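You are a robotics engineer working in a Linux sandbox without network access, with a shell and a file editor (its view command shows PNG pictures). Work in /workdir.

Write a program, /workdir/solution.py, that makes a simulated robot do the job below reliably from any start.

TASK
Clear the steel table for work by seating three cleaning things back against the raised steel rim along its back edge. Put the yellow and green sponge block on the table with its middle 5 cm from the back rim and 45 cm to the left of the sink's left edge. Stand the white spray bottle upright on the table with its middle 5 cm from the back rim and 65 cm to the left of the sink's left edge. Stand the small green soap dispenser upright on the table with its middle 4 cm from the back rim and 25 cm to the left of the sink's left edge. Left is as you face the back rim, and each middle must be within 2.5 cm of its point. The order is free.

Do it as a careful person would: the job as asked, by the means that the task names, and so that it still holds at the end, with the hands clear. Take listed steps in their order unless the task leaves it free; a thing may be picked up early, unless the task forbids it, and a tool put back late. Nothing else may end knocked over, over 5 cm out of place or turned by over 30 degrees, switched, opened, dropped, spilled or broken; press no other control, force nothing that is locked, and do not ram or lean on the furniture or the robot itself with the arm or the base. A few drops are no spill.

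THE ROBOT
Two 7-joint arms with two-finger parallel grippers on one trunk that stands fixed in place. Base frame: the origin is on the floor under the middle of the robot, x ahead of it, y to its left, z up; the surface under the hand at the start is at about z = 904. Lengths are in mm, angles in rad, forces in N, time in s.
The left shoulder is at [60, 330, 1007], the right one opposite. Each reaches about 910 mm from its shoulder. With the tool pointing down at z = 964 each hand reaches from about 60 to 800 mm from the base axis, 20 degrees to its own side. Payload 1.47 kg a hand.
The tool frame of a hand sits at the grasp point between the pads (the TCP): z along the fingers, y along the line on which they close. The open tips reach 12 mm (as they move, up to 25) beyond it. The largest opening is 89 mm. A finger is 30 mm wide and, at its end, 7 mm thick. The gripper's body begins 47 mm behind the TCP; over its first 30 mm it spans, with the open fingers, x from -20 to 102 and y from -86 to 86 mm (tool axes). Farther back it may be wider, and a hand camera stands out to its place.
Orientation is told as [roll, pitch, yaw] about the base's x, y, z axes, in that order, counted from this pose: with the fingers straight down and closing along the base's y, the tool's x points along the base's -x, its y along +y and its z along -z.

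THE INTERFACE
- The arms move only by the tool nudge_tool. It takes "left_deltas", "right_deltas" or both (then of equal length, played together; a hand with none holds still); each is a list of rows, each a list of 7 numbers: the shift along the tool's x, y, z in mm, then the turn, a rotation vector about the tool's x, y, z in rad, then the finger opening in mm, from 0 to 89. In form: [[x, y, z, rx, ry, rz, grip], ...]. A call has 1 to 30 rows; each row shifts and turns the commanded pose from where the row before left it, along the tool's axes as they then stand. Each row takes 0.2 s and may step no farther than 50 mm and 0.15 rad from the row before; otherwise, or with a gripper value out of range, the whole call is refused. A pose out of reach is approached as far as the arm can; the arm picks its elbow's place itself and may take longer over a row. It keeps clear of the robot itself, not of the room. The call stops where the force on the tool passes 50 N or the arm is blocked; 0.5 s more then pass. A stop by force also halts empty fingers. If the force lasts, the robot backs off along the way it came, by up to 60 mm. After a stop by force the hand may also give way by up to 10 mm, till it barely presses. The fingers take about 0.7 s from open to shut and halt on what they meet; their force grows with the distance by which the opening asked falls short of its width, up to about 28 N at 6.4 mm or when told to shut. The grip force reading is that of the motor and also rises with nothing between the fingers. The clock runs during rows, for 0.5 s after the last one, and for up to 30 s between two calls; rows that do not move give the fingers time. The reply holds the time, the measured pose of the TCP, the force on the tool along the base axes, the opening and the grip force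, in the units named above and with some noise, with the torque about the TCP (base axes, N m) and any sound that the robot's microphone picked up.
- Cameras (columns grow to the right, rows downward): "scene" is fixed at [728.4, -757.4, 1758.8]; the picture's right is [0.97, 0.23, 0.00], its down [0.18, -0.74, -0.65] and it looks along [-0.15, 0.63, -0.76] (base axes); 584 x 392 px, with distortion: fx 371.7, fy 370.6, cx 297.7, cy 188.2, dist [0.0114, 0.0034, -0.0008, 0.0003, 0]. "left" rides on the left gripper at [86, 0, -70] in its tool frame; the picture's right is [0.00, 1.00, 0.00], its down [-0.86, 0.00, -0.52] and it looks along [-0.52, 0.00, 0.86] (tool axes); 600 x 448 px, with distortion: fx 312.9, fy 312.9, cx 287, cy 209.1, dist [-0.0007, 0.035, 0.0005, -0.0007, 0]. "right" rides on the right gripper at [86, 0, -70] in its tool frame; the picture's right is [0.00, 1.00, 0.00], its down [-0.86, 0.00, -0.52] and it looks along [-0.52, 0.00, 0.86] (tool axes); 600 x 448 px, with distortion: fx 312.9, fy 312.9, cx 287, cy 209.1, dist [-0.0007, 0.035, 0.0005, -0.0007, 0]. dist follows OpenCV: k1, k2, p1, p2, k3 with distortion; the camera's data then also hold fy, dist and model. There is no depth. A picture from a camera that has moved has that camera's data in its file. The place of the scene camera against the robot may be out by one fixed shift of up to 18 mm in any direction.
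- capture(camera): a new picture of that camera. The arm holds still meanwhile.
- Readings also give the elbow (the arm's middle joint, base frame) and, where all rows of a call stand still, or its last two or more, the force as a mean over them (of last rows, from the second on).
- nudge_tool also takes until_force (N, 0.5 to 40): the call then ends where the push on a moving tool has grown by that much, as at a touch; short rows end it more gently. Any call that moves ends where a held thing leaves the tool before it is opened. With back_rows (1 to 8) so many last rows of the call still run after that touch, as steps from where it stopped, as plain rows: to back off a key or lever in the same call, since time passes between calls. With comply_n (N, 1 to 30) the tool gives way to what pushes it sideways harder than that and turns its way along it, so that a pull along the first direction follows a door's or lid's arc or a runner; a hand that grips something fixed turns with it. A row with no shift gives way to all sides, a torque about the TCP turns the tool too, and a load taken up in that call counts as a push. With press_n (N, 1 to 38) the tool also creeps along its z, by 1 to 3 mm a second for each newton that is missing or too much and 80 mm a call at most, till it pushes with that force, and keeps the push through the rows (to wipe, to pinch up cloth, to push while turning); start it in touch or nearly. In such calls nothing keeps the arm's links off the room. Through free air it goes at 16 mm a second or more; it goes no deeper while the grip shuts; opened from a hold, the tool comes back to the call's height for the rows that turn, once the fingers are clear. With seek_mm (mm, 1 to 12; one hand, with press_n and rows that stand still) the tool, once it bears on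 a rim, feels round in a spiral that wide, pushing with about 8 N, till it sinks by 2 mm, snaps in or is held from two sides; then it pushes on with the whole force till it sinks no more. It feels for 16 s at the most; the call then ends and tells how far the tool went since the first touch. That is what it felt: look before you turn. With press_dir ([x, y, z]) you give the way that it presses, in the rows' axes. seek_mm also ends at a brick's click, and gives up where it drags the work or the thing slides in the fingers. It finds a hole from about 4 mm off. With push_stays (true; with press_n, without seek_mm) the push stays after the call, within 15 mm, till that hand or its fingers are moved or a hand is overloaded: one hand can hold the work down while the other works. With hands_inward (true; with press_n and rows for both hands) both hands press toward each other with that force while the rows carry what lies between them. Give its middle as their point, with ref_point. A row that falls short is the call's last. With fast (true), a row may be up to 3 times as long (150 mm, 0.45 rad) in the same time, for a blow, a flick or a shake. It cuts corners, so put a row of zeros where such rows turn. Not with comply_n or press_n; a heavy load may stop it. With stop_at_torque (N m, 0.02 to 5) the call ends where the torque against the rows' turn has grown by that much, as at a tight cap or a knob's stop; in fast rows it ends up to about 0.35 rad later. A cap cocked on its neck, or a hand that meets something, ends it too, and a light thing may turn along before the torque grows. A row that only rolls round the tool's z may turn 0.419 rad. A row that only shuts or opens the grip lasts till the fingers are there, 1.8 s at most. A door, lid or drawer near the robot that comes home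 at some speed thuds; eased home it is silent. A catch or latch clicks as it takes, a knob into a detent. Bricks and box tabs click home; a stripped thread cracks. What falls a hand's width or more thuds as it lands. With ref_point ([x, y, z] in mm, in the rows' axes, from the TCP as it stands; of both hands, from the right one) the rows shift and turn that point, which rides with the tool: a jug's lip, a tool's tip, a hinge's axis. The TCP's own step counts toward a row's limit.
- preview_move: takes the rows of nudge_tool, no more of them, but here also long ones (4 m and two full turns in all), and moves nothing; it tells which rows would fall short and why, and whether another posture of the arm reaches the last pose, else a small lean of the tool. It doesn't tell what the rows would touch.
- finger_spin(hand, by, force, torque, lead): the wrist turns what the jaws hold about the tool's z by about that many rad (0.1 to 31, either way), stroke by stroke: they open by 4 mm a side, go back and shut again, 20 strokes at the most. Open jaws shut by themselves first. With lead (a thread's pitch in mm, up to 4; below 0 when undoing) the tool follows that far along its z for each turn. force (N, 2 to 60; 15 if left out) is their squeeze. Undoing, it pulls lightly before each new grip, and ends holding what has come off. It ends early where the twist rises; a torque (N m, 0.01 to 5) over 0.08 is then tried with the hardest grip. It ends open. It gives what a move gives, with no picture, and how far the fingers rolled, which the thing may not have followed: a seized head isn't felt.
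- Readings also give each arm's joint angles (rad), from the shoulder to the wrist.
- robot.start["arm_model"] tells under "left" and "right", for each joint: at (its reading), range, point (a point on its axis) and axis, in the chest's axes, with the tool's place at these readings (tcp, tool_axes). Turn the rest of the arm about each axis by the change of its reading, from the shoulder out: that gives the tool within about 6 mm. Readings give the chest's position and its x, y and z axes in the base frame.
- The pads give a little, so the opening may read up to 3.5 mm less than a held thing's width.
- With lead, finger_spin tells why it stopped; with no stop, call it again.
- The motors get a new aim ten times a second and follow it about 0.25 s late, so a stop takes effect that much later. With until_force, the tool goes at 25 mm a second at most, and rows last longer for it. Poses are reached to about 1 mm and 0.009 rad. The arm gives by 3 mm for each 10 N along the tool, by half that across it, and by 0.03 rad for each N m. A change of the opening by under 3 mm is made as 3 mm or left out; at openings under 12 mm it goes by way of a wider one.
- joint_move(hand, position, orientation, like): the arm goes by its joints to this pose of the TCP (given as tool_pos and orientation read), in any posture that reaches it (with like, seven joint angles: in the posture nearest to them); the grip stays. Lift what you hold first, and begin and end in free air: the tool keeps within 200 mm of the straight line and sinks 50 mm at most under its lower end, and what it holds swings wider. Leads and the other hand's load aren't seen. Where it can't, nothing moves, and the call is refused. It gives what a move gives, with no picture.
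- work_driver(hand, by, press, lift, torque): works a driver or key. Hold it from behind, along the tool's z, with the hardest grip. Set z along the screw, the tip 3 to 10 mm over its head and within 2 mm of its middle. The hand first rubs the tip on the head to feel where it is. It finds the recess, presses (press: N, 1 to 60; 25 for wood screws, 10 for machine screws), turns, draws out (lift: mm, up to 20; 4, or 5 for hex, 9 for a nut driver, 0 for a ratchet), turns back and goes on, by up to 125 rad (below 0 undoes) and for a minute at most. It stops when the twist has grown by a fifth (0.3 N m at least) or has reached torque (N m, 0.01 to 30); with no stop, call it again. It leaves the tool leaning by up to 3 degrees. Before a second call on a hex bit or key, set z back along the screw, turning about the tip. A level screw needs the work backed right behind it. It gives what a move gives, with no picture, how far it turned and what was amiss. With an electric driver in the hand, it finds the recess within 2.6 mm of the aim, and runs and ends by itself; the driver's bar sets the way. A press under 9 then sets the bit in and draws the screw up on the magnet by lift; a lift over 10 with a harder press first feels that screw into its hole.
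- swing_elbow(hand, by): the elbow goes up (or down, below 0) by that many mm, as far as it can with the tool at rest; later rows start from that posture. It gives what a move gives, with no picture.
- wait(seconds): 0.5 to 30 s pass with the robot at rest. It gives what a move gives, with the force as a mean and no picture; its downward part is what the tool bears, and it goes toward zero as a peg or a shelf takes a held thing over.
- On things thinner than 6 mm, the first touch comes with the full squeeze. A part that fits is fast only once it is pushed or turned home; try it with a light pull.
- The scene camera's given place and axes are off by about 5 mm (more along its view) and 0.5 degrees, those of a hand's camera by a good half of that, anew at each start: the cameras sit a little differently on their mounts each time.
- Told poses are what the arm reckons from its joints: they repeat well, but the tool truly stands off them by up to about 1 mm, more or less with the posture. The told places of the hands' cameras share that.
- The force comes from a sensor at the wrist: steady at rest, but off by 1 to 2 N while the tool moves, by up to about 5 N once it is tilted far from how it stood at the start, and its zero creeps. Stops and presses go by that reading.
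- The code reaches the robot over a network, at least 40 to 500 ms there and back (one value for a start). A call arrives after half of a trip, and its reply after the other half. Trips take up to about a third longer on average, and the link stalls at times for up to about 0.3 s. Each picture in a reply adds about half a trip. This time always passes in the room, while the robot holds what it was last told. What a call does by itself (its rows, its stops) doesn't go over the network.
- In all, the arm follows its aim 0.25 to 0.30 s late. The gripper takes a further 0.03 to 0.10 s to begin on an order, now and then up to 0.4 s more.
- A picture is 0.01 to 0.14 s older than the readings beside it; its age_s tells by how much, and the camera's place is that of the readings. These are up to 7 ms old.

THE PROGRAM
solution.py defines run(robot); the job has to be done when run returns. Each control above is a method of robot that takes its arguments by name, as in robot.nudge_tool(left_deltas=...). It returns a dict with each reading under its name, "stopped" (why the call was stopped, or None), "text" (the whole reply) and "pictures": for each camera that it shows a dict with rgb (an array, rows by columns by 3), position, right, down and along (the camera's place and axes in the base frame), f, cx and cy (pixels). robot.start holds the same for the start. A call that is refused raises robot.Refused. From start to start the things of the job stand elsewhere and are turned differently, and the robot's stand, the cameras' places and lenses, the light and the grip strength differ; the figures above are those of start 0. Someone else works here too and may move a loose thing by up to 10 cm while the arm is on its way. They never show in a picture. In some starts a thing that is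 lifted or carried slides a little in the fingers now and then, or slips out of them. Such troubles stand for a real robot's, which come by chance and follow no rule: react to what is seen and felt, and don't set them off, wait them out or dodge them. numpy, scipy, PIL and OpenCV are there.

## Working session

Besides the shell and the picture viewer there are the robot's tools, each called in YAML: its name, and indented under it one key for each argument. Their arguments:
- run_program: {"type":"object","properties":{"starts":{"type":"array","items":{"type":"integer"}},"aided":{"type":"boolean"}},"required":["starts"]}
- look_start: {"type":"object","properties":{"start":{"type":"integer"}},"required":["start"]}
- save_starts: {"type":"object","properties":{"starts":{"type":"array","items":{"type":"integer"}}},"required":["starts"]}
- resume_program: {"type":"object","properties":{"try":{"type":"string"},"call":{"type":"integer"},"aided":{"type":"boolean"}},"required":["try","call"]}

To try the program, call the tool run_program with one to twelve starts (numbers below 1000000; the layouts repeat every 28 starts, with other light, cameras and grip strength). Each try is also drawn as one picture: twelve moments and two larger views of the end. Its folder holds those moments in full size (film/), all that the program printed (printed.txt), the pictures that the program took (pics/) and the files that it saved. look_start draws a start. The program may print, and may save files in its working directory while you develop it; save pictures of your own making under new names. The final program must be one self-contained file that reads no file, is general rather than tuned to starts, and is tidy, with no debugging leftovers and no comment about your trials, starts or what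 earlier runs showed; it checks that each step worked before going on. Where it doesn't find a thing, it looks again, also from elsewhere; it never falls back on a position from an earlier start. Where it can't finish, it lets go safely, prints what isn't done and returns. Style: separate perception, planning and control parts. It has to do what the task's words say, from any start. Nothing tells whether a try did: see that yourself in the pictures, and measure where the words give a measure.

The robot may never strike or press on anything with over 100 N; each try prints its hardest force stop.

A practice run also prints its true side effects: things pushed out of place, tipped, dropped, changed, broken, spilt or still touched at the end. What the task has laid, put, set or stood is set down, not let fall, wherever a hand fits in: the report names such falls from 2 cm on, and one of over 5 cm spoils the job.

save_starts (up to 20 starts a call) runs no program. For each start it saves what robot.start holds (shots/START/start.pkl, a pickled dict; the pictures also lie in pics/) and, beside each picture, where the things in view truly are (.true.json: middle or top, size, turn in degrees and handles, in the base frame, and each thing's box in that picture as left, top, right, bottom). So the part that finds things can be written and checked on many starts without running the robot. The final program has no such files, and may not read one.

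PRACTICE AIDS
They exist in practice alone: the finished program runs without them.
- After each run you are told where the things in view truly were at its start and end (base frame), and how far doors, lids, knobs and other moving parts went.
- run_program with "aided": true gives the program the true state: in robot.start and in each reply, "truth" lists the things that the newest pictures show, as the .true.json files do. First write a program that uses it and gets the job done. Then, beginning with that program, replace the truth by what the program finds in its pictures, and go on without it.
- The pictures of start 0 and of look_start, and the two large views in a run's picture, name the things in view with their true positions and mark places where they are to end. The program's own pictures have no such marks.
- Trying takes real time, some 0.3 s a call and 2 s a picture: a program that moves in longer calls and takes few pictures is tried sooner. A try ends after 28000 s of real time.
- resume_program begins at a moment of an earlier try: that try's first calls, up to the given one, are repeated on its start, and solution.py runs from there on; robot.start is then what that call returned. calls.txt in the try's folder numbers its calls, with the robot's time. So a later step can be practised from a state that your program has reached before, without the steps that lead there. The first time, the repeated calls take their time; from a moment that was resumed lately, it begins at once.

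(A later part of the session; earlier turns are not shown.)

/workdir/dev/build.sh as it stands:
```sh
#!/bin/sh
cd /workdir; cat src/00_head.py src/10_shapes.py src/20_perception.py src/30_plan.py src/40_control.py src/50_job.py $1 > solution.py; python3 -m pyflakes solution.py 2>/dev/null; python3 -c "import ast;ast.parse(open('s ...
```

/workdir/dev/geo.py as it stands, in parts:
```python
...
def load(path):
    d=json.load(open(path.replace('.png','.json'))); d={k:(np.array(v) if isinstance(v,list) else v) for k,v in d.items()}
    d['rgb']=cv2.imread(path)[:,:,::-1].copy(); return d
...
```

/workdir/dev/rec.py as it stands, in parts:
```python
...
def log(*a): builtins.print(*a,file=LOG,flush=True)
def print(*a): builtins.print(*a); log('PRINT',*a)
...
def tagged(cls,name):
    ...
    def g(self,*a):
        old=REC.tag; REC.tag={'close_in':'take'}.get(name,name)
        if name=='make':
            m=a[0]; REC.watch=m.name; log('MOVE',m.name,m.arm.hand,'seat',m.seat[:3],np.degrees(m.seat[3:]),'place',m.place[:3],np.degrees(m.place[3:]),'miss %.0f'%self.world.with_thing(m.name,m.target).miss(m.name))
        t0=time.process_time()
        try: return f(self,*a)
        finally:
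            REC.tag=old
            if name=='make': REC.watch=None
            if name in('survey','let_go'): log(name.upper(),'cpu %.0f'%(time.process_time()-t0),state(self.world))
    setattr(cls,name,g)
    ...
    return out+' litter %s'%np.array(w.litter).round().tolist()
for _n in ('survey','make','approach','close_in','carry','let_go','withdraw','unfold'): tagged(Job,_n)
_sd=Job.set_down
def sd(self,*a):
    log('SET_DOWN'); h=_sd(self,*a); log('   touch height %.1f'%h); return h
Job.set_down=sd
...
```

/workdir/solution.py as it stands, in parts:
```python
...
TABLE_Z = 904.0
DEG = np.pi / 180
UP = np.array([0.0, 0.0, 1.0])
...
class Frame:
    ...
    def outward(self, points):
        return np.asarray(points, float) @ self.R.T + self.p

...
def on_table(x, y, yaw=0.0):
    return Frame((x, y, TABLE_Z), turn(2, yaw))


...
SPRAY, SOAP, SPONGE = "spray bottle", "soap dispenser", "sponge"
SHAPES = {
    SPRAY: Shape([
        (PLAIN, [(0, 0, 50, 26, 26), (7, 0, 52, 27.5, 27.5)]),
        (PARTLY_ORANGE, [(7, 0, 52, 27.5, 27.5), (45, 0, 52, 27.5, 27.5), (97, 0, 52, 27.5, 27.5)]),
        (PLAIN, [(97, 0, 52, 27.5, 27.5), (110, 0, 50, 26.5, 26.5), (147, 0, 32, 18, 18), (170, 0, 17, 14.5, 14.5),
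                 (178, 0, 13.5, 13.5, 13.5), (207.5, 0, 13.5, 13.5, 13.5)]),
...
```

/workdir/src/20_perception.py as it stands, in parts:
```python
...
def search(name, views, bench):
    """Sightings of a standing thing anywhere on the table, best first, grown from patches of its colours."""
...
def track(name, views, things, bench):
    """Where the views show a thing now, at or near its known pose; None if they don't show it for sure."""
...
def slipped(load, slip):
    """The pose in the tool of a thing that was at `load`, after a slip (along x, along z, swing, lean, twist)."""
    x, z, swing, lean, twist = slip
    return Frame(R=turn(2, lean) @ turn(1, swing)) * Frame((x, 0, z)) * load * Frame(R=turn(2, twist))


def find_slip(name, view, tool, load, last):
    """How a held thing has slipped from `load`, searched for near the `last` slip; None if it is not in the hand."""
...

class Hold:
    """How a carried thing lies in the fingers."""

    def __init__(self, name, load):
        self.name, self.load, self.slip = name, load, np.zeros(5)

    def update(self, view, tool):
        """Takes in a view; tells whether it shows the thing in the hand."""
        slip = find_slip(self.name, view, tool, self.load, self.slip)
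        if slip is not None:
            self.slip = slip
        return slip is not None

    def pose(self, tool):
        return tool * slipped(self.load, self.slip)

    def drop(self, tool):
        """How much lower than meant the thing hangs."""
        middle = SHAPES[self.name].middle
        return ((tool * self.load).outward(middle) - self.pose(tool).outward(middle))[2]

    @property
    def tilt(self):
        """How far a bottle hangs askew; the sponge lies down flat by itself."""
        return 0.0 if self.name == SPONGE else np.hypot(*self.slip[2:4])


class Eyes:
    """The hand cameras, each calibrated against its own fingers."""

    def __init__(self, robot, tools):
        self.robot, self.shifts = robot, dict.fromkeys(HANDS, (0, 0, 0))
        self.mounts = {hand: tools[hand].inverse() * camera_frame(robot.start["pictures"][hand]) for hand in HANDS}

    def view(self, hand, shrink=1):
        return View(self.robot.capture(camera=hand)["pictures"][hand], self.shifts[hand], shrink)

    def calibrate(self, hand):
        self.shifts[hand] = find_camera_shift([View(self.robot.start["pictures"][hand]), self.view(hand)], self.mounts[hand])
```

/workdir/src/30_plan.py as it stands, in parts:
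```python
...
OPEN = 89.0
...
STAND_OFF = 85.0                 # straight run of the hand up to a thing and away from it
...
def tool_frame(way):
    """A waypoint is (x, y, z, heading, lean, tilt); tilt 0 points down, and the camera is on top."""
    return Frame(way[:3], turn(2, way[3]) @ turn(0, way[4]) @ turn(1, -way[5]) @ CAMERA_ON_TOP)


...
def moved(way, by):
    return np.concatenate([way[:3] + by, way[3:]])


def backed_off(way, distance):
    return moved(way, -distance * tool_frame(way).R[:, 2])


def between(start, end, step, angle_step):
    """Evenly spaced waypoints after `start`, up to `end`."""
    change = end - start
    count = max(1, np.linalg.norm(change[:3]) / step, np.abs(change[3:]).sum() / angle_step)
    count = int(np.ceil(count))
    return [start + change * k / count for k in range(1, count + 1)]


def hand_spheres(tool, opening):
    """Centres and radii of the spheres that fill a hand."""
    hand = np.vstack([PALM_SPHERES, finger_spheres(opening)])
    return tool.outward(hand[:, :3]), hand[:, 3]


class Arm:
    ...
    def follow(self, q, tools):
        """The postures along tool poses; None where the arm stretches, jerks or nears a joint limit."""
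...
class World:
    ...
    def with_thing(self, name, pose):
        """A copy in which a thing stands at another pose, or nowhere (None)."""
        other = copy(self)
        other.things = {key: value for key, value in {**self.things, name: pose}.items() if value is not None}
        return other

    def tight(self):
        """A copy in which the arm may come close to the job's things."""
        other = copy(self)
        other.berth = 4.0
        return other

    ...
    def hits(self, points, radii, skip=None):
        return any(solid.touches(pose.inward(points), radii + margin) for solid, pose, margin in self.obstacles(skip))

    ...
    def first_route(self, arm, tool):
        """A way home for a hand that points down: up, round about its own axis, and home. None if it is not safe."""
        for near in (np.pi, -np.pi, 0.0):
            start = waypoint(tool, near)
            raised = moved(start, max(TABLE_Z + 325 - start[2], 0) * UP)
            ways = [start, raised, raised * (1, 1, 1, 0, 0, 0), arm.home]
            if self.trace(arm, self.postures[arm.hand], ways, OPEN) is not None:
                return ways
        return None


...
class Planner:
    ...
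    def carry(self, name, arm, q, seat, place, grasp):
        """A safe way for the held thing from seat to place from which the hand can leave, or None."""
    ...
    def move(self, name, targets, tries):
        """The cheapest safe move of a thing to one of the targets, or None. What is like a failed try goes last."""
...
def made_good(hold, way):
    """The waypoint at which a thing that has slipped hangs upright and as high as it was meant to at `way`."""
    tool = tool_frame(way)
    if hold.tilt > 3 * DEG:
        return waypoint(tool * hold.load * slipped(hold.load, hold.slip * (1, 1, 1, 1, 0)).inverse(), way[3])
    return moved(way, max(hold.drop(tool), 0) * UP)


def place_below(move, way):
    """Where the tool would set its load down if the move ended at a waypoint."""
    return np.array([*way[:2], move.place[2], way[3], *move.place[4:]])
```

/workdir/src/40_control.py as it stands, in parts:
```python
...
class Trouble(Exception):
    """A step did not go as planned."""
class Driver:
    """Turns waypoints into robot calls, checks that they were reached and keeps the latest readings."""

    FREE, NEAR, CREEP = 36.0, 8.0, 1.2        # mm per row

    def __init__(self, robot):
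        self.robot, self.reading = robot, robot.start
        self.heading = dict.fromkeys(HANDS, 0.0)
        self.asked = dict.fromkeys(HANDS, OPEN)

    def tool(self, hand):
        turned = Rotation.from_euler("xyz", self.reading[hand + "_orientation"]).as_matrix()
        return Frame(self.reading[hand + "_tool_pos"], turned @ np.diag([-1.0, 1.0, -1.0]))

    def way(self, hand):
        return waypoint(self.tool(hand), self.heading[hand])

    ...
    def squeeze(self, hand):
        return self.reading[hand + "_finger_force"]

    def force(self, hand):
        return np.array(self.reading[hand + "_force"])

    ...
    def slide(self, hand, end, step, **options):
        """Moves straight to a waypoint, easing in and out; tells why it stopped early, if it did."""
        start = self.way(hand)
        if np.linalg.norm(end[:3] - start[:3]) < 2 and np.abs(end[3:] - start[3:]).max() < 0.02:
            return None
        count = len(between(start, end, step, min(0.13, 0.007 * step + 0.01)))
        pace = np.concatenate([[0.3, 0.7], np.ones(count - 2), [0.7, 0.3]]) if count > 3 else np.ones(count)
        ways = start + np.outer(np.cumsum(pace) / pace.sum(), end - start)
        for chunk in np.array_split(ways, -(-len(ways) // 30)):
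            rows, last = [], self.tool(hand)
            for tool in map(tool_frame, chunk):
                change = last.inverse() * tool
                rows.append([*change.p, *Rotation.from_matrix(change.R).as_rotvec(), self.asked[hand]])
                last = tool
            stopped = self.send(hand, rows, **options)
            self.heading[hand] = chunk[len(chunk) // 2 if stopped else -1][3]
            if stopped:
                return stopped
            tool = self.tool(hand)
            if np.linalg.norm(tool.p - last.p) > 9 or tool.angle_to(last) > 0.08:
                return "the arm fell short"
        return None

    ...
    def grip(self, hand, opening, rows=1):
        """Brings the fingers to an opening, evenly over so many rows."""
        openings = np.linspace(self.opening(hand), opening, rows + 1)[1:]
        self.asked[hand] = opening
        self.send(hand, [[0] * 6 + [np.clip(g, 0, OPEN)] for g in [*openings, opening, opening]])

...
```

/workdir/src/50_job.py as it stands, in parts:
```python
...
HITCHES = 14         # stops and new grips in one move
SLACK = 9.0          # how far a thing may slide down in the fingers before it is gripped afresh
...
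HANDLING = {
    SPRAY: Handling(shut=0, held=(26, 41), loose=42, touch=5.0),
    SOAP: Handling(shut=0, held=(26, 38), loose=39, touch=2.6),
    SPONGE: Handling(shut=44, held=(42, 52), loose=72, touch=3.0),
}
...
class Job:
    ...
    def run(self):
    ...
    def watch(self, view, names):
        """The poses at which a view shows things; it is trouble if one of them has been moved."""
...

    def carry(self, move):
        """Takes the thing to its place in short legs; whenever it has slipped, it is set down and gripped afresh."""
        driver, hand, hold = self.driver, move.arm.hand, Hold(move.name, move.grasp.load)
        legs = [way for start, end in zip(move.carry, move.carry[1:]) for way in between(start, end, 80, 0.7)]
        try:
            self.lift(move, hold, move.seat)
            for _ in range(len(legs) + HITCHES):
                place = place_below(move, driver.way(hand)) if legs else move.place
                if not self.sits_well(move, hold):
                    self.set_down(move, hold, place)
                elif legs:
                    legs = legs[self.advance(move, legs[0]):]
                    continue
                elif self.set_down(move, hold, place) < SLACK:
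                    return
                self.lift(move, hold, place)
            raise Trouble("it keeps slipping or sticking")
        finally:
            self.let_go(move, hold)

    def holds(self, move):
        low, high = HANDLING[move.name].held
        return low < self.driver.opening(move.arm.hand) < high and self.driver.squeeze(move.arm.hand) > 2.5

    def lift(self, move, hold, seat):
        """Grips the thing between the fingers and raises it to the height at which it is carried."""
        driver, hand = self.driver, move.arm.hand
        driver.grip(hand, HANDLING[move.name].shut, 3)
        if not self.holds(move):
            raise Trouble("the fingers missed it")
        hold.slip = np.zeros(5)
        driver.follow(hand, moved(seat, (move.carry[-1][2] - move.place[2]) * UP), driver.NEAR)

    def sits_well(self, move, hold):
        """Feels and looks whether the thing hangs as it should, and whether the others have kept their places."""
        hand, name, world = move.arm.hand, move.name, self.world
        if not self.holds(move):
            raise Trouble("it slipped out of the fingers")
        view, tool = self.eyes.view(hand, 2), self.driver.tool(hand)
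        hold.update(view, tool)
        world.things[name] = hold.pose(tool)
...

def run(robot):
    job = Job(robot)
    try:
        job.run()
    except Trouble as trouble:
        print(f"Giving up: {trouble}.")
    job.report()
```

```bash
cd /workdir && python3 - <<'E'
import re
p='src/20_perception.py'; s=open(p).read()
old=s[s.index('class Hold:'):s.index('class Eyes:')]
new='''class Hold:
    """How a carried thing lies in the fingers."""

    def __init__(self, name, load):
        self.name, self.load, self.slip, self.sag = name, load, np.zeros(5), 0.0

    def begin(self, view, tool):
        """Takes in a view of the thing freshly gripped on the table; drops are counted from there."""
        self.slip, self.sag = np.zeros(5), 0.0
        self.update(view, tool)
        self.sag = self.drop(tool)

    def update(self, view, tool):
        """Takes in a view; tells whether it shows the thing in the hand."""
        slip = find_slip(self.name, view, tool, self.load, self.slip)
        if slip is not None:
            self.slip = slip
        return slip is not None

    def pose(self, tool):
        return tool * slipped(self.load, self.slip)

    def drop(self, tool):
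        """How far the thing has slid down."""
        middle = SHAPES[self.name].middle
        return ((tool * self.load).outward(middle) - self.pose(tool).outward(middle))[2] - self.sag

    @property
    def askew(self):
        """Whether a bottle hangs so far askew that it would not stand up safely; the sponge lies down flat anyway."""
        return self.name != SPONGE and np.hypot(*self.slip[2:4]) > 8 * DEG


'''
s=s.replace(old,new); open(p,'w').write(s)

p='src/30_plan.py'; s=open(p).read()
s=s.replace("    if hold.tilt > 3 * DEG:\n","    if hold.askew:\n"); open(p,'w').write(s)

p='src/40_control.py'; s=open(p).read()
s=s.replace('''    FREE, NEAR, CREEP = 36.0, 8.0, 1.2        # mm per row
''','''    FREE, NEAR, CREEP = 36.0, 8.0, 1.2        # mm per row
    FELL_SHORT = "it fell short"
''').replace('return "the arm fell short"','return self.FELL_SHORT'); open(p,'w').write(s)

p='src/50_job.py'; s=open(p).read()
old=s[s.index('    def carry(self, move):'):s.index('def run(robot):')]
new='''    def carry(self, move):
        """Takes the thing to its place in short legs; whenever it has slipped, it is set down and gripped afresh."""
        hold = Hold(move.name, move.grasp.load)
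        legs = [way for start, end in zip(move.carry, move.carry[1:]) for way in between(start, end, 80, 0.7)]
        try:
            self.lift(move, hold, move.seat)
            for _ in range(len(legs) + HITCHES):
                if not self.sits_well(move, hold):
                    self.lift(move, hold, self.seat_anew(move, hold))
                    legs = legs or move.carry[-1:]
                elif not legs:
                    return
                elif self.advance(move, legs[0]):
                    legs = legs[1:]
            raise Trouble("it keeps slipping or sticking")
        finally:
            self.let_go(move, hold)

    def holds(self, move):
        low, high = HANDLING[move.name].held
        return low < self.driver.opening(move.arm.hand) < high and self.driver.squeeze(move.arm.hand) > 2.5

    def lift(self, move, hold, seat):
        """Grips the thing between the fingers and raises it to the height at which it is carried."""
        driver, hand = self.driver, move.arm.hand
        driver.grip(hand, HANDLING[move.name].shut, 3)
        if not self.holds(move):
            raise Trouble("the fingers missed it")
        hold.begin(self.eyes.view(hand, 2), driver.tool(hand))
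        driver.follow(hand, raised(move, seat), driver.NEAR)

    def sits_well(self, move, hold):
        """Feels and looks whether the thing hangs as it should, and whether the others have kept their places."""
        hand, name, world = move.arm.hand, move.name, self.world
        if not self.holds(move):
            raise Trouble("it slipped out of the fingers")
        view, tool = self.eyes.view(hand, 2), self.driver.tool(hand)
        hold.update(view, tool)
        world.things[name] = hold.pose(tool)
        self.watch(view, [other for other in world.things if other != name])
        return hold.drop(tool) < SLACK and not hold.askew

    def advance(self, move, way):
        """Carries the thing toward a waypoint until the force changes; tells whether it got there."""
        driver, hand, touch = self.driver, move.arm.hand, HANDLING[move.name].touch
        before = driver.force(hand)
        stopped = driver.slide(hand, way, driver.NEAR, until_force=touch)
        if stopped == driver.FELL_SHORT:
            raise Trouble("the arm can't take it any farther")
        if stopped and np.hypot(*(driver.force(hand) - before)[:2]) > touch + 2:
            raise Trouble("it has met something")
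        return not stopped

    def set_down(self, move, hold):
        """Lowers the thing upright until the table bears it, eases the jaws off and slides them down to their seat."""
        driver, hand, handling = self.driver, move.arm.hand, HANDLING[move.name]
        place = place_below(move, driver.way(hand))
        above = made_good(hold, raised(move, place))
        driver.slide(hand, above, driver.NEAR)
        weight, end = driver.force(hand)[2], np.array([*above[:2], place[2] - 10, *above[3:]])
        for _ in range(4):
            stopped = driver.slide(hand, end, driver.CREEP, until_force=handling.touch)
            if not stopped or driver.force(hand)[2] - weight > 0.5 * handling.touch:
                break
        driver.grip(hand, handling.loose, 3)
        driver.slide(hand, place, 2 * driver.CREEP, until_force=8)

    def find_released(self, move, view, way):
        """Where a view shows a thing standing that was let go at a waypoint; None if it is not there."""
        world, pose = self.world, tool_frame(way) * move.grasp.load
        expected = world.things[move.name] = on_table(*pose.p[:2], pose.yaw)
        seen = track(move.name, [view], world.things, world.bench)
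        if seen is None or np.linalg.norm(seen.p - expected.p) > 35:
            return None
        world.things[move.name] = seen
        return moved(way, seen.p - expected.p)

    def seat_anew(self, move, hold):
        """Sets the thing down and brings the opened fingers to their seat on it, wherever it has come to stand."""
        driver, hand = self.driver, move.arm.hand
        self.set_down(move, hold)
        driver.grip(hand, move.grasp.release, 3)
        seat = self.find_released(move, self.eyes.view(hand, 2), place_below(move, driver.way(hand)))
        if seat is None:
            raise Trouble("it does not stand where it was set down")
        driver.follow(hand, seat, driver.NEAR, until_force=8)
        return seat

    def let_go(self, move, hold):
        """Sets the thing down if it is still held, backs the hand off it and sees that it has stayed behind."""
        driver, hand, room = self.driver, move.arm.hand, self.world.with_thing(move.name, None).tight()
        if self.holds(move):
            self.set_down(move, hold)
        here = driver.way(hand)
        away = backed_off(here, STAND_OFF)
        wide = move.name == SPONGE and not any(room.hits(*hand_spheres(tool_frame(way), OPEN)) for way in (here, away))
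        for opening in (OPEN if wide else move.grasp.release, OPEN):
            driver.slide(hand, here, driver.NEAR, until_force=8)
            driver.grip(hand, opening, 5)
            driver.slide(hand, away, driver.NEAR)
            view = self.eyes.view(hand, 2)
            if self.find_released(move, view, place_below(move, here)) is not None or not hold.update(view, driver.tool(hand)):
                return


'''
s=s.replace(old,new); open(p,'w').write(s)

p='src/30_plan.py'; s=open(p).read()
s+='''

def raised(move, way):
    """A waypoint with the load on the table, raised to the height at which the move carries it."""
    return moved(way, (move.carry[-1][2] - move.place[2]) * UP)
'''
s=s.replace('''            raised = moved(start, max(TABLE_Z + 325 - start[2], 0) * UP)
            ways = [start, raised, raised * (1, 1, 1, 0, 0, 0), arm.home]''','''            high = moved(start, max(TABLE_Z + 325 - start[2], 0) * UP)
            ways = [start, high, high * (1, 1, 1, 0, 0, 0), arm.home]''')
open(p,'w').write(s)

p='dev/rec.py'; s=open(p).read()
s=s.replace("log('SET_DOWN'); h=_sd(self,*a); log('   touch height %.1f'%h); return h","log('SET_DOWN'); return _sd(self,*a)")
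s=s.replace("'let_go','withdraw'","'let_go','seat_anew','withdraw'").replace("if name in('survey','let_go')","if name in('survey','let_go','seat_anew')")
open(p,'w').write(s)
E
grep -l "has been moved\|not where it was\|TRUTH CHANGE" runs/*/log.txt; dev/build.sh dev/rec.py; python3 -c "import ast;ast.parse(open('/workdir/solution.py').read())"; cat dev/build.sh
```

```text
runs/015_start0/log.txt
runs/015_start25/log.txt
runs/016_start31/log.txt
runs/016_start32/log.txt
runs/016_start34/log.txt
1572 solution.py
#!/bin/sh
cd /workdir; cat src/00_head.py src/10_shapes.py src/20_perception.py src/30_plan.py src/40_control.py src/50_job.py $1 > solution.py; python3 -m pyflakes solution.py 2>/dev/null; python3 -c "import ast;ast.parse(open('solution.py').read())"; wc -l solution.py
```

```bash
cd /workdir && grep -n "has been moved\|not where it was\|TRUTH CHANGE" runs/01[56]*/log.txt | cut -c1-200
```

```text
runs/015_start0/log.txt:50:TRUTH CHANGE spray bottle trigger [506.0, 214.0, 1129.0] [506.0, 216.0, 1156.0] None None None
runs/015_start0/log.txt:54:TRUTH CHANGE spray bottle trigger [506.0, 216.0, 1156.0] [579.0, 211.0, 1158.0] None None None
runs/015_start0/log.txt:58:TRUTH CHANGE spray bottle trigger [579.0, 211.0, 1158.0] [652.0, 206.0, 1158.0] None None None
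runs/015_start0/log.txt:62:TRUTH CHANGE spray bottle trigger [652.0, 206.0, 1158.0] [726.0, 202.0, 1158.0] None None None
runs/015_start0/log.txt:66:TRUTH CHANGE spray bottle trigger [726.0, 202.0, 1158.0] [799.0, 196.0, 1158.0] None None None
runs/015_start0/log.txt:70:TRUTH CHANGE spray bottle trigger [799.0, 197.0, 1158.0] [843.0, 197.0, 1159.0] None None None
runs/015_start0/log.txt:74:TRUTH CHANGE spray bottle trigger [843.0, 197.0, 1159.0] [843.0, 196.0, 1138.0] None None None
runs/015_start0/log.txt:76:TRUTH CHANGE spray bottle trigger [843.0, 196.0, 1138.0] [844.0, 196.0, 1129.0] None None None
runs/015_start0/log.txt:117:TRUTH CHANGE soap dispenser pump [460.0, -291.0, 1062.0] [460.0, -290.0, 1088.0] None None None
runs/015_start0/log.txt:122:TRUTH CHANGE soap dispenser pump [460.0, -290.0, 1088.0] [528.0, -278.0, 1088.0] None None None
runs/015_start0/log.txt:127:TRUTH CHANGE soap dispenser pump [528.0, -278.0, 1088.0] [596.0, -266.0, 1090.0] None None None
runs/015_start0/log.txt:132:TRUTH CHANGE soap dispenser pump [596.0, -266.0, 1090.0] [665.0, -254.0, 1090.0] None None None
runs/015_start0/log.txt:137:TRUTH CHANGE soap dispenser pump [665.0, -254.0, 1090.0] [732.0, -242.0, 1090.0] None None None
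runs/015_start0/log.txt:142:TRUTH CHANGE soap dispenser pump [732.0, -242.0, 1090.0] [800.0, -230.0, 1090.0] None None None
runs/015_start0/log.txt:147:TRUTH CHANGE soap dispenser pump [800.0, -230.0, 1091.0] [845.0, -230.0, 1088.0] None None None
runs/015_start0/log.txt:151:TRUTH CHANGE soap dispenser pump [845.0, -230.0, 1088.0] [846.0, -230.0, 1070.0] None None None
runs/015_start0/log.txt:153:TRUTH CHANGE soap dispenser pump [846.0, -230.0, 1070.0] [845.0, -230.0, 1062.0] None None None
runs/015_start0/log.txt:185:PRINT Starting over with the sponge: the soap dispenser has been moved.
runs/015_start0/log.txt:222:PRINT Starting over with the sponge: the spray bottle has been moved.
runs/015_start25/log.txt:47:TRUTH CHANGE spray bottle trigger [678.0, 147.0, 1129.0] [679.0, 145.0, 1157.0] None None None
runs/015_start25/log.txt:51:TRUTH CHANGE spray bottle trigger [679.0, 145.0, 1158.0] [714.0, 196.0, 1159.0] None None None
runs/015_start25/log.txt:55:TRUTH CHANGE spray bottle trigger [713.0, 196.0, 1159.0] [747.0, 245.0, 1158.0] None None None
runs/015_start25/log.txt:59:TRUTH CHANGE spray bottle trigger [747.0, 245.0, 1158.0] [781.0, 295.0, 1159.0] None None None
runs/015_start25/log.txt:63:TRUTH CHANGE spray bottle trigger [781.0, 296.0, 1159.0] [827.0, 296.0, 1158.0] None None None
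runs/015_start25/log.txt:67:TRUTH CHANGE spray bottle trigger [827.0, 296.0, 1158.0] [828.0, 295.0, 1138.0] None None None
runs/015_start25/log.txt:69:TRUTH CHANGE spray bottle trigger [828.0, 295.0, 1138.0] [826.0, 295.0, 1129.0] None None None
runs/015_start25/log.txt:117:TRUTH CHANGE soap dispenser pump [322.0, -67.0, 1063.0] [322.0, -66.0, 1090.0] None None None
runs/015_start25/log.txt:122:TRUTH CHANGE soap dispenser pump [322.0, -66.0, 1089.0] [369.0, -110.0, 1090.0] None None None
runs/015_start25/log.txt:127:TRUTH CHANGE soap dispenser pump [369.0, -110.0, 1090.0] [417.0, -153.0, 1089.0] None None None
runs/015_start25/log.txt:132:TRUTH CHANGE soap dispenser pump [416.0, -153.0, 1089.0] [463.0, -195.0, 1092.0] None None None
runs/015_start25/log.txt:137:TRUTH CHANGE soap dispenser pump [463.0, -195.0, 1092.0] [511.0, -239.0, 1092.0] None None None
runs/015_start25/log.txt:142:TRUTH CHANGE soap dispenser pump [511.0, -240.0, 1092.0] [558.0, -283.0, 1090.0] None None None
runs/015_start25/log.txt:147:TRUTH CHANGE soap dispenser pump [558.0, -283.0, 1090.0] [617.0, -244.0, 1092.0] None None None
runs/015_start25/log.txt:151:TRUTH CHANGE soap dispenser pump [617.0, -244.0, 1091.0] [676.0, -207.0, 1090.0] None None None
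runs/015_start25/log.txt:155:TRUTH CHANGE soap dispenser pump [676.0, -207.0, 1090.0] [735.0, -169.0, 1091.0] None None None
runs/015_start25/log.txt:159:TRUTH CHANGE soap dispenser pump [735.0, -169.0, 1091.0] [792.0, -131.0, 1091.0] None None None
runs/015_start25/log.txt:163:TRUTH CHANGE soap dispenser pump [792.0, -131.0, 1091.0] [837.0, -130.0, 1090.0] None None None
runs/015_start25/log.txt:167:TRUTH CHANGE soap dispenser pump [837.0, -130.0, 1090.0] [837.0, -130.0, 1065.0] None None None
runs/015_start25/log.txt:169:TRUTH CHANGE soap dispenser pump [837.0, -130.0, 1065.0] [838.0, -131.0, 1062.0] None None None
runs/016_start31/log.txt:112:TRUTH CHANGE spray bottle trigger [446.0, 500.0, 1129.0] [795.0, 342.0, 1129.0] None None None
runs/016_start32/log.txt:115:TRUTH CHANGE spray bottle trigger [635.0, 146.0, 1124.0] [741.0, 131.0, 929.0] None None None
runs/016_start34/log.txt:172:TRUTH CHANGE spray bottle trigger [396.0, 479.0, 1129.0] [791.0, 447.0, 1129.0] None None None
runs/016_start34/log.txt:229:PRINT Starting over with the sponge: the soap dispenser has been moved.
```

run_program:
  starts: [27,32,39,40,41,42,43,44,45,46,47,48]
  aided: true

```text
start 27: the program ran to its end; ended at 289 s after 155 calls; force stops 0; side effects: none; picture: runs/018_start27/film.png
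truly, at the start (base frame, mm): sponge middle [311.0, 182.0, 920.0]; steel table top top [490.0, -70.0, 904.0], turned -90.0 degrees; spray bottle middle [546.0, 222.0, 1039.0], turned -90.0 degrees; soap dispenser middle [314.0, -401.0, 972.0], turned -90.0 degrees; spray bottle trigger middle [546.0, 259.0, 1129.0], turned to -0.0 degrees (shut 0.0, open 20.0); soap dispenser pump middle [314.0, -391.0, 1062.0], slid to -0.0 (shut 0.0, open 13.0); red jar lid middle [398.0, 369.0, 907.0], turned -90.0 degrees
truly, at the end (base frame, mm): sponge middle [774.0, -90.0, 920.0]; steel table top top [490.0, -70.0, 904.0], turned -90.0 degrees; spray bottle middle [778.0, 107.0, 1039.0], turned -90.0 degrees; soap dispenser middle [791.0, -294.0, 972.0], turned -92.0 degrees
truly, parts that move: spray bottle trigger turns from 0 (shut) to 20 (open) degrees: -0 at the start, -0 to -0 on the way, -0 at the end; soap dispenser pump slides from 0 (shut) to 13 (open) mm: -0 at the start, -0 to -0 on the way, -0 at the end; tap spout turns from 0 (shut) to 140 (open) degrees: 0 at the start, 0 to 0 on the way, 0 at the end; can opener head slides from 0 (shut) to 100 (open) mm: -0 at the start, -0 to -0 on the way, -0 at the end; can opener crank turns from 0 (shut) to 360 (open) degrees: 0 at the start, 0 to 0 on the way, 0 at the end

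start 32: the program ran to its end; ended at 260 s after 140 calls; force stops 0; side effects: none; picture: runs/018_start32/film.png
truly, at the start (base frame, mm): sponge middle [542.0, 3.0, 920.0]; steel table top top [540.0, -20.0, 904.0], turned -90.0 degrees; spray bottle middle [722.0, 152.0, 1039.0], turned -90.0 degrees; soap dispenser middle [627.0, -228.0, 972.0], turned -90.0 degrees; soap dispenser pump middle [627.0, -218.0, 1062.0], slid to -0.0 (shut 0.0, open 13.0); red jar lid middle [621.0, 300.0, 907.0], turned -90.0 degrees
truly, at the end (base frame, mm): sponge middle [822.0, -40.0, 920.0]; steel table top top [540.0, -20.0, 904.0], turned -90.0 degrees; spray bottle middle [830.0, 160.0, 1039.0], turned -93.0 degrees; soap dispenser middle [840.0, -242.0, 972.0], turned -98.0 degrees
truly, parts that move: soap dispenser pump slides from 0 (shut) to 13 (open) mm: -0 at the start, -0 to -0 on the way, -0 at the end; spray bottle trigger turns from 0 (shut) to 20 (open) degrees: -0 at the start, -0 to -0 on the way, -0 at the end; tap spout turns from 0 (shut) to 140 (open) degrees: 0 at the start, 0 to 0 on the way, 0 at the end

start 39: the program ran to its end; ended at 295 s after 170 calls; force stops 0; side effects: none; picture: runs/018_start39/film.png
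truly, at the start (base frame, mm): sponge middle [391.0, -171.0, 920.0]; steel table top top [490.0, -70.0, 904.0], turned -90.0 degrees; spray bottle middle [462.0, 206.0, 1039.0], turned -90.0 degrees; soap dispenser middle [527.0, -198.0, 972.0], turned -90.0 degrees; soap dispenser pump middle [527.0, -188.0, 1062.0], slid to -0.0 (shut 0.0, open 13.0)
truly, at the end (base frame, mm): sponge middle [772.0, -84.0, 920.0]; steel table top top [490.0, -70.0, 904.0], turned -90.0 degrees; spray bottle middle [779.0, 113.0, 1039.0], turned -95.0 degrees; soap dispenser middle [791.0, -287.0, 972.0], turned -93.0 degrees
truly, parts that move: soap dispenser pump slides from 0 (shut) to 13 (open) mm: -0 at the start, -0 to -0 on the way, -0 at the end; spray bottle trigger turns from 0 (shut) to 20 (open) degrees: -0 at the start, -0 to -0 on the way, -0 at the end; tap spout turns from 0 (shut) to 140 (open) degrees: 0 at the start, 0 to 0 on the way, 0 at the end

start 40: the program ran to its end; ended at 360 s after 165 calls; force stops 0; side effects: none; picture: runs/018_start40/film.png
truly, at the start (base frame, mm): sponge middle [311.0, 4.0, 920.0]; steel table top top [540.0, -20.0, 904.0], turned -90.0 degrees; spray bottle middle [400.0, 356.0, 1039.0], turned -90.0 degrees; soap dispenser middle [411.0, -174.0, 972.0], turned -90.0 degrees; soap dispenser pump middle [411.0, -164.0, 1062.0], slid to -0.0 (shut 0.0, open 13.0); red jar lid middle [319.0, 300.0, 907.0], turned -90.0 degrees
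truly, at the end (base frame, mm): sponge middle [821.0, -42.0, 920.0]; steel table top top [540.0, -20.0, 904.0], turned -90.0 degrees; spray bottle middle [824.0, 159.0, 1039.0], turned -139.0 degrees; soap dispenser middle [836.0, -246.0, 972.0], turned -130.0 degrees
truly, parts that move: soap dispenser pump slides from 0 (shut) to 13 (open) mm: -0 at the start, -0 to -0 on the way, -0 at the end; spray bottle trigger turns from 0 (shut) to 20 (open) degrees: -0 at the start, -0 to -0 on the way, -0 at the end; can opener head slides from 0 (shut) to 100 (open) mm: -0 at the start, -0 to -0 on the way, -0 at the end; can opener crank turns from 0 (shut) to 360 (open) degrees: 0 at the start, 0 to 0 on the way, 0 at the end; silver drive wheel turns from 0 (shut) to 360 (open) degrees: 0 at the start, 0 to 0 on the way, 0 at the end; silver roller arm slides from 0 (shut) to 3 (open) mm: -0 at the start, -0 to -0 on the way, -0 at the end; tap spout turns from 0 (shut) to 140 (open) degrees: 0 at the start, 0 to 0 on the way, 0 at the end

start 41: the program ran to its end; ended at 321 s after 163 calls; force stops 0; side effects: none; picture: runs/018_start41/film.png
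truly, at the start (base frame, mm): sponge middle [442.0, -45.0, 920.0]; steel table top top [540.0, 80.0, 904.0], turned -90.0 degrees; spray bottle middle [532.0, 379.0, 1039.0], turned -90.0 degrees; soap dispenser middle [532.0, -298.0, 972.0], turned -90.0 degrees; soap dispenser pump middle [532.0, -288.0, 1062.0], slid to -0.0 (shut 0.0, open 13.0); spray bottle trigger middle [532.0, 416.0, 1129.0], turned to -0.0 degrees (shut 0.0, open 20.0); red jar lid middle [448.0, 327.0, 907.0], turned -90.0 degrees
truly, at the end (base frame, mm): sponge middle [825.0, 63.0, 920.0]; steel table top top [540.0, 80.0, 904.0], turned -90.0 degrees; spray bottle middle [832.0, 262.0, 1039.0], turned -105.0 degrees; soap dispenser middle [842.0, -141.0, 972.0], turned -90.0 degrees
truly, parts that move: soap dispenser pump slides from 0 (shut) to 13 (open) mm: -0 at the start, -0 to -0 on the way, -0 at the end; spray bottle trigger turns from 0 (shut) to 20 (open) degrees: -0 at the start, -0 to -0 on the way, -0 at the end; tap spout turns from 0 (shut) to 140 (open) degrees: 0 at the start, 0 to 0 on the way, 0 at the end; tap lever turns from 0 (shut) to 42 (open) degrees: 0 at the start, 0 to 0 on the way, 0 at the end; tap temperature knob turns from 0 (shut) to 90 (open) degrees: -0 at the start, -0 to -0 on the way, -0 at the end

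start 42: the program ran to its end; ended at 362 s after 177 calls; force stops 0; side effects: none; picture: runs/018_start42/film.png
truly, at the start (base frame, mm): sponge middle [304.0, 72.0, 920.0]; steel table top top [490.0, 230.0, 904.0], turned -90.0 degrees; spray bottle middle [303.0, 620.0, 1039.0], turned -90.0 degrees; soap dispenser middle [329.0, -76.0, 972.0], turned -90.0 degrees; soap dispenser pump middle [329.0, -66.0, 1062.0], slid to -0.0 (shut 0.0, open 13.0); red jar lid middle [202.0, 550.0, 907.0], turned -90.0 degrees
truly, at the end (base frame, mm): sponge middle [773.0, 209.0, 920.0]; steel table top top [490.0, 230.0, 904.0], turned -90.0 degrees; spray bottle middle [782.0, 409.0, 1039.0], turned -137.0 degrees; soap dispenser middle [790.0, 7.0, 972.0], turned -90.0 degrees; tap spout middle [632.0, -464.0, 1200.0], turned to 0.0 degrees (shut 0.0, open 140.0)
truly, parts that move: soap dispenser pump slides from 0 (shut) to 13 (open) mm: -0 at the start, -0 to -0 on the way, -0 at the end; tap spout turns from 0 (shut) to 140 (open) degrees: 0 at the start, 0 to 0 on the way, 0 at the end; soap bottle flip lid turns from 0 (shut) to 165 (open) degrees: 152 at the start, 152 to 152 on the way, 152 at the end; spray bottle trigger turns from 0 (shut) to 20 (open) degrees: -0 at the start, -0 to -0 on the way, -0 at the end; can opener head slides from 0 (shut) to 100 (open) mm: -0 at the start, -0 to -0 on the way, -0 at the end; can opener crank turns from 0 (shut) to 360 (open) degrees: 0 at the start, 0 to 0 on the way, 0 at the end

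start 43: the program ran to its end; ended at 269 s after 147 calls; force stops 0; side effects: none; picture: runs/018_start43/film.png
truly, at the start (base frame, mm): sponge middle [756.0, -153.0, 920.0]; steel table top top [590.0, -20.0, 904.0], turned -90.0 degrees; spray bottle middle [434.0, 0.0, 1039.0], turned -90.0 degrees; soap dispenser middle [464.0, -442.0, 972.0], turned -90.0 degrees; spray bottle trigger middle [434.0, 37.0, 1129.0], turned to -0.0 degrees (shut 0.0, open 20.0); soap dispenser pump middle [464.0, -432.0, 1062.0], slid to -0.0 (shut 0.0, open 13.0); red jar lid middle [498.0, 141.0, 907.0], turned -90.0 degrees
truly, at the end (base frame, mm): sponge middle [875.0, -41.0, 920.0]; steel table top top [590.0, -20.0, 904.0], turned -90.0 degrees; spray bottle middle [878.0, 157.0, 1039.0], turned -129.0 degrees; soap dispenser middle [892.0, -242.0, 972.0], turned -108.0 degrees
truly, parts that move: spray bottle trigger turns from 0 (shut) to 20 (open) degrees: -0 at the start, -0 to -0 on the way, -0 at the end; soap dispenser pump slides from 0 (shut) to 13 (open) mm: -0 at the start, -0 to -0 on the way, -0 at the end; tap spout turns from 0 (shut) to 140 (open) degrees: 0 at the start, 0 to 0 on the way, 0 at the end

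start 44: the program ran to its end; ended at 243 s after 141 calls; force stops 0; side effects: none; picture: runs/018_start44/film.png
truly, at the start (base frame, mm): sponge middle [497.0, 27.0, 920.0]; steel table top top [490.0, -70.0, 904.0], turned -90.0 degrees; spray bottle middle [513.0, 162.0, 1039.0], turned -90.0 degrees; soap dispenser middle [425.0, -114.0, 972.0], turned -90.0 degrees; soap dispenser pump middle [425.0, -104.0, 1062.0], slid to -0.0 (shut 0.0, open 13.0); spray bottle trigger middle [513.0, 199.0, 1129.0], turned to -0.0 degrees (shut 0.0, open 20.0); red jar lid middle [280.0, 250.0, 907.0], turned -90.0 degrees
truly, at the end (base frame, mm): sponge middle [773.0, -89.0, 920.0]; steel table top top [490.0, -70.0, 904.0], turned -90.0 degrees; spray bottle middle [781.0, 112.0, 1039.0], turned -120.0 degrees; soap dispenser middle [788.0, -288.0, 972.0], turned -119.0 degrees
truly, parts that move: soap dispenser pump slides from 0 (shut) to 13 (open) mm: -0 at the start, -0 to -0 on the way, -0 at the end; spray bottle trigger turns from 0 (shut) to 20 (open) degrees: -0 at the start, -0 to -0 on the way, -0 at the end

start 45: the program ran to its end; ended at 262 s after 137 calls; force stops 0; side effects: none; picture: runs/018_start45/film.png
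truly, at the start (base frame, mm): sponge middle [559.0, -76.0, 920.0]; steel table top top [490.0, -20.0, 904.0], turned -90.0 degrees; spray bottle middle [559.0, 93.0, 1039.0], turned -90.0 degrees; soap dispenser middle [418.0, -447.0, 972.0], turned -90.0 degrees; spray bottle trigger middle [559.0, 130.0, 1129.0], turned to -0.0 degrees (shut 0.0, open 20.0); soap dispenser pump middle [418.0, -437.0, 1062.0], slid to -0.0 (shut 0.0, open 13.0); red jar lid middle [398.0, 143.0, 907.0], turned -90.0 degrees
truly, at the end (base frame, mm): sponge middle [773.0, -39.0, 920.0]; steel table top top [490.0, -20.0, 904.0], turned -90.0 degrees; spray bottle middle [778.0, 165.0, 1039.0], turned -90.0 degrees; soap dispenser middle [790.0, -239.0, 972.0], turned -92.0 degrees
truly, parts that move: spray bottle trigger turns from 0 (shut) to 20 (open) degrees: -0 at the start, -0 to -0 on the way, -0 at the end; soap dispenser pump slides from 0 (shut) to 13 (open) mm: -0 at the start, -0 to -0 on the way, -0 at the end; tap spout turns from 0 (shut) to 140 (open) degrees: 0 at the start, 0 to 0 on the way, 0 at the end; tap lever turns from 0 (shut) to 42 (open) degrees: 0 at the start, 0 to 0 on the way, 0 at the end; tap temperature knob turns from 0 (shut) to 90 (open) degrees: -0 at the start, -0 to -0 on the way, -0 at the end

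start 46: the program ran to its end; ended at 253 s after 142 calls; force stops 0; side effects: none; picture: runs/018_start46/film.png
truly, at the start (base frame, mm): sponge middle [442.0, -176.0, 920.0]; steel table top top [540.0, -70.0, 904.0], turned -90.0 degrees; spray bottle middle [396.0, 72.0, 1039.0], turned -90.0 degrees; soap dispenser middle [592.0, -298.0, 972.0], turned -90.0 degrees; spray bottle trigger middle [396.0, 109.0, 1129.0], turned to -0.0 degrees (shut 0.0, open 20.0); red jar lid middle [384.0, 250.0, 907.0], turned -90.0 degrees; soap dispenser pump middle [592.0, -288.0, 1062.0], slid to -0.0 (shut 0.0, open 13.0)
truly, at the end (base frame, mm): sponge middle [823.0, -89.0, 920.0]; steel table top top [540.0, -70.0, 904.0], turned -90.0 degrees; spray bottle middle [822.0, 104.0, 1039.0], turned -116.0 degrees; soap dispenser middle [841.0, -292.0, 972.0], turned -92.0 degrees
truly, parts that move: spray bottle trigger turns from 0 (shut) to 20 (open) degrees: -0 at the start, -0 to -0 on the way, -0 at the end; soap dispenser pump slides from 0 (shut) to 13 (open) mm: -0 at the start, -0 to -0 on the way, -0 at the end; tap spout turns from 0 (shut) to 140 (open) degrees: 0 at the start, 0 to 0 on the way, 0 at the end

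start 47: the program ran to its end; ended at 406 s after 216 calls; force stops 0; side effects: none; picture: runs/018_start47/film.png
truly, at the start (base frame, mm): sponge middle [220.0, 163.0, 920.0]; steel table top top [490.0, 330.0, 904.0], turned -90.0 degrees; spray bottle middle [281.0, 571.0, 1039.0], turned -90.0 degrees; soap dispenser middle [354.0, 80.0, 972.0], turned -90.0 degrees; soap dispenser pump middle [354.0, 90.0, 1062.0], slid to -0.0 (shut 0.0, open 13.0); red jar lid middle [398.0, 512.0, 907.0], turned -90.0 degrees
truly, at the end (base frame, mm): sponge middle [773.0, 311.0, 920.0]; steel table top top [490.0, 330.0, 904.0], turned -90.0 degrees; spray bottle middle [778.0, 506.0, 1039.0], turned -140.0 degrees; soap dispenser middle [790.0, 108.0, 972.0], turned -90.0 degrees; tap spout middle [632.0, -364.0, 1200.0], turned to 0.0 degrees (shut 0.0, open 140.0); soap bottle cap middle [445.0, -580.0, 1156.0], turned -78.0 degrees; soap bottle flip lid middle [452.0, -615.0, 1165.0], turned to 152.0 degrees (shut 0.0, open 165.0)
truly, parts that move: soap dispenser pump slides from 0 (shut) to 13 (open) mm: -0 at the start, -0 to -0 on the way, -0 at the end; tap spout turns from 0 (shut) to 140 (open) degrees: 0 at the start, 0 to 0 on the way, 0 at the end; soap bottle flip lid turns from 0 (shut) to 165 (open) degrees: 152 at the start, 152 to 152 on the way, 152 at the end; tap lever turns from 0 (shut) to 42 (open) degrees: 0 at the start, 0 to 0 on the way, 0 at the end; spray bottle trigger turns from 0 (shut) to 20 (open) degrees: -0 at the start, -0 to -0 on the way, -0 at the end; can opener crank turns from 0 (shut) to 360 (open) degrees: 0 at the start, 0 to 0 on the way, 0 at the end

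start 48: the program ran to its end; ended at 294 s after 147 calls; force stops 0; side effects: none; picture: runs/018_start48/film.png
truly, at the start (base frame, mm): sponge middle [227.0, 142.0, 920.0]; steel table top top [490.0, 130.0, 904.0], turned -90.0 degrees; spray bottle middle [466.0, 172.0, 1039.0], turned -90.0 degrees; soap dispenser middle [325.0, -63.0, 972.0], turned -90.0 degrees; spray bottle trigger middle [466.0, 209.0, 1129.0], turned to -0.0 degrees (shut 0.0, open 20.0); soap dispenser pump middle [325.0, -53.0, 1062.0], slid to -0.0 (shut 0.0, open 13.0); red jar lid middle [329.0, 450.0, 907.0], turned -90.0 degrees
truly, at the end (base frame, mm): sponge middle [774.0, 104.0, 920.0]; steel table top top [490.0, 130.0, 904.0], turned -90.0 degrees; spray bottle middle [779.0, 301.0, 1039.0], turned -90.0 degrees; soap dispenser middle [789.0, -97.0, 972.0], turned -132.0 degrees; tap spout middle [632.0, -564.0, 1200.0], turned to 0.0 degrees (shut 0.0, open 140.0)
truly, parts that move: spray bottle trigger turns from 0 (shut) to 20 (open) degrees: -0 at the start, -0 to -0 on the way, -0 at the end; soap dispenser pump slides from 0 (shut) to 13 (open) mm: -0 at the start, -0 to -0 on the way, -0 at the end; tap spout turns from 0 (shut) to 140 (open) degrees: 0 at the start, 0 to 0 on the way, 0 at the end
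```

```bash
cd /workdir && cat > dev/ev.py <<'E'
import sys,glob,re,pickle,numpy as np
for d in sorted(glob.glob(sys.argv[1])):
    L=open(d+'/log.txt').read().split('\n')
    st,shots=pickle.load(open(d+'/shots.pkl','rb'))
    T=shots[-1]['truth']; out=d.split('/')[-1]
    if 'steel table top' in T:
        t=np.array(T['steel table top']['top'][:2])
        for n,g in (('spray bottle',(290,180)),('soap dispenser',(300,-220)),('sponge',(290,-20))):
            out+=' %s %.0f'%(n[:3],np.linalg.norm(T[n]['centre'][:2]-t-g))
    out+=' moves %d'%sum(l.startswith('MOVE') for l in L)+' reseat %d'%sum(l.startswith('SEAT_ANEW') for l in L)
    cur=None; rel=[]; mx=0
    for l in L+['MOVE']:
        if l.startswith('MOVE'):
            if len(rel)>1:
                r=np.array(rel); dv=np.linalg.norm(r-r[0],axis=1).max()
                if dv>4.5 and 'spo' not in cur or dv>8: out+=' [slide %s %.0f]'%(cur,dv)
            cur=l[5:8]; rel=[]
        m=re.search(r'true rel \[(.*)\] (\S+)',l)
        if m:
            v=[float(x) for x in m.group(1).split()]
            if v[2]<80: rel.append(v)
        m=re.search(r'\], -?[\d.]+, (\d+)\)',l)
        if m: mx=max(mx,int(m.group(1)))
    out+=' maxtilt %d'%mx
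    print(out)
    for l in L:
        if l.startswith(('PRINT','REFUSED')): print('     ',l[:160])
E
python3 dev/ev.py 'runs/018*'
```

```text
018_start27 spr 4 soa 4 spo 6 moves 3 reseat 1 [slide soa 10] maxtilt 1
018_start32 spr 0 soa 2 spo 8 moves 3 reseat 1 [slide soa 16] maxtilt 5
018_start39 spr 3 soa 3 spo 10 moves 3 reseat 2 [slide spr 6] [slide soa 15] maxtilt 1
018_start40 spr 6 soa 7 spo 9 moves 3 reseat 0 maxtilt 1
018_start41 spr 3 soa 2 spo 6 moves 3 reseat 2 [slide spr 22] maxtilt 10
018_start42 spr 2 soa 3 spo 7 moves 3 reseat 2 [slide spr 11] maxtilt 5
018_start43 spr 4 soa 3 spo 5 moves 3 reseat 0 maxtilt 1
018_start44 spr 2 soa 3 spo 7 moves 3 reseat 0 maxtilt 1
018_start45 spr 5 soa 1 spo 7 moves 3 reseat 0 [slide soa 5] maxtilt 1
018_start46 spr 10 soa 2 spo 7 moves 3 reseat 0 [slide spr 9] maxtilt 3
018_start47 spr 4 soa 2 spo 7 moves 3 reseat 0 maxtilt 1
018_start48 spr 9 soa 7 spo 8 moves 3 reseat 0 maxtilt 1
```

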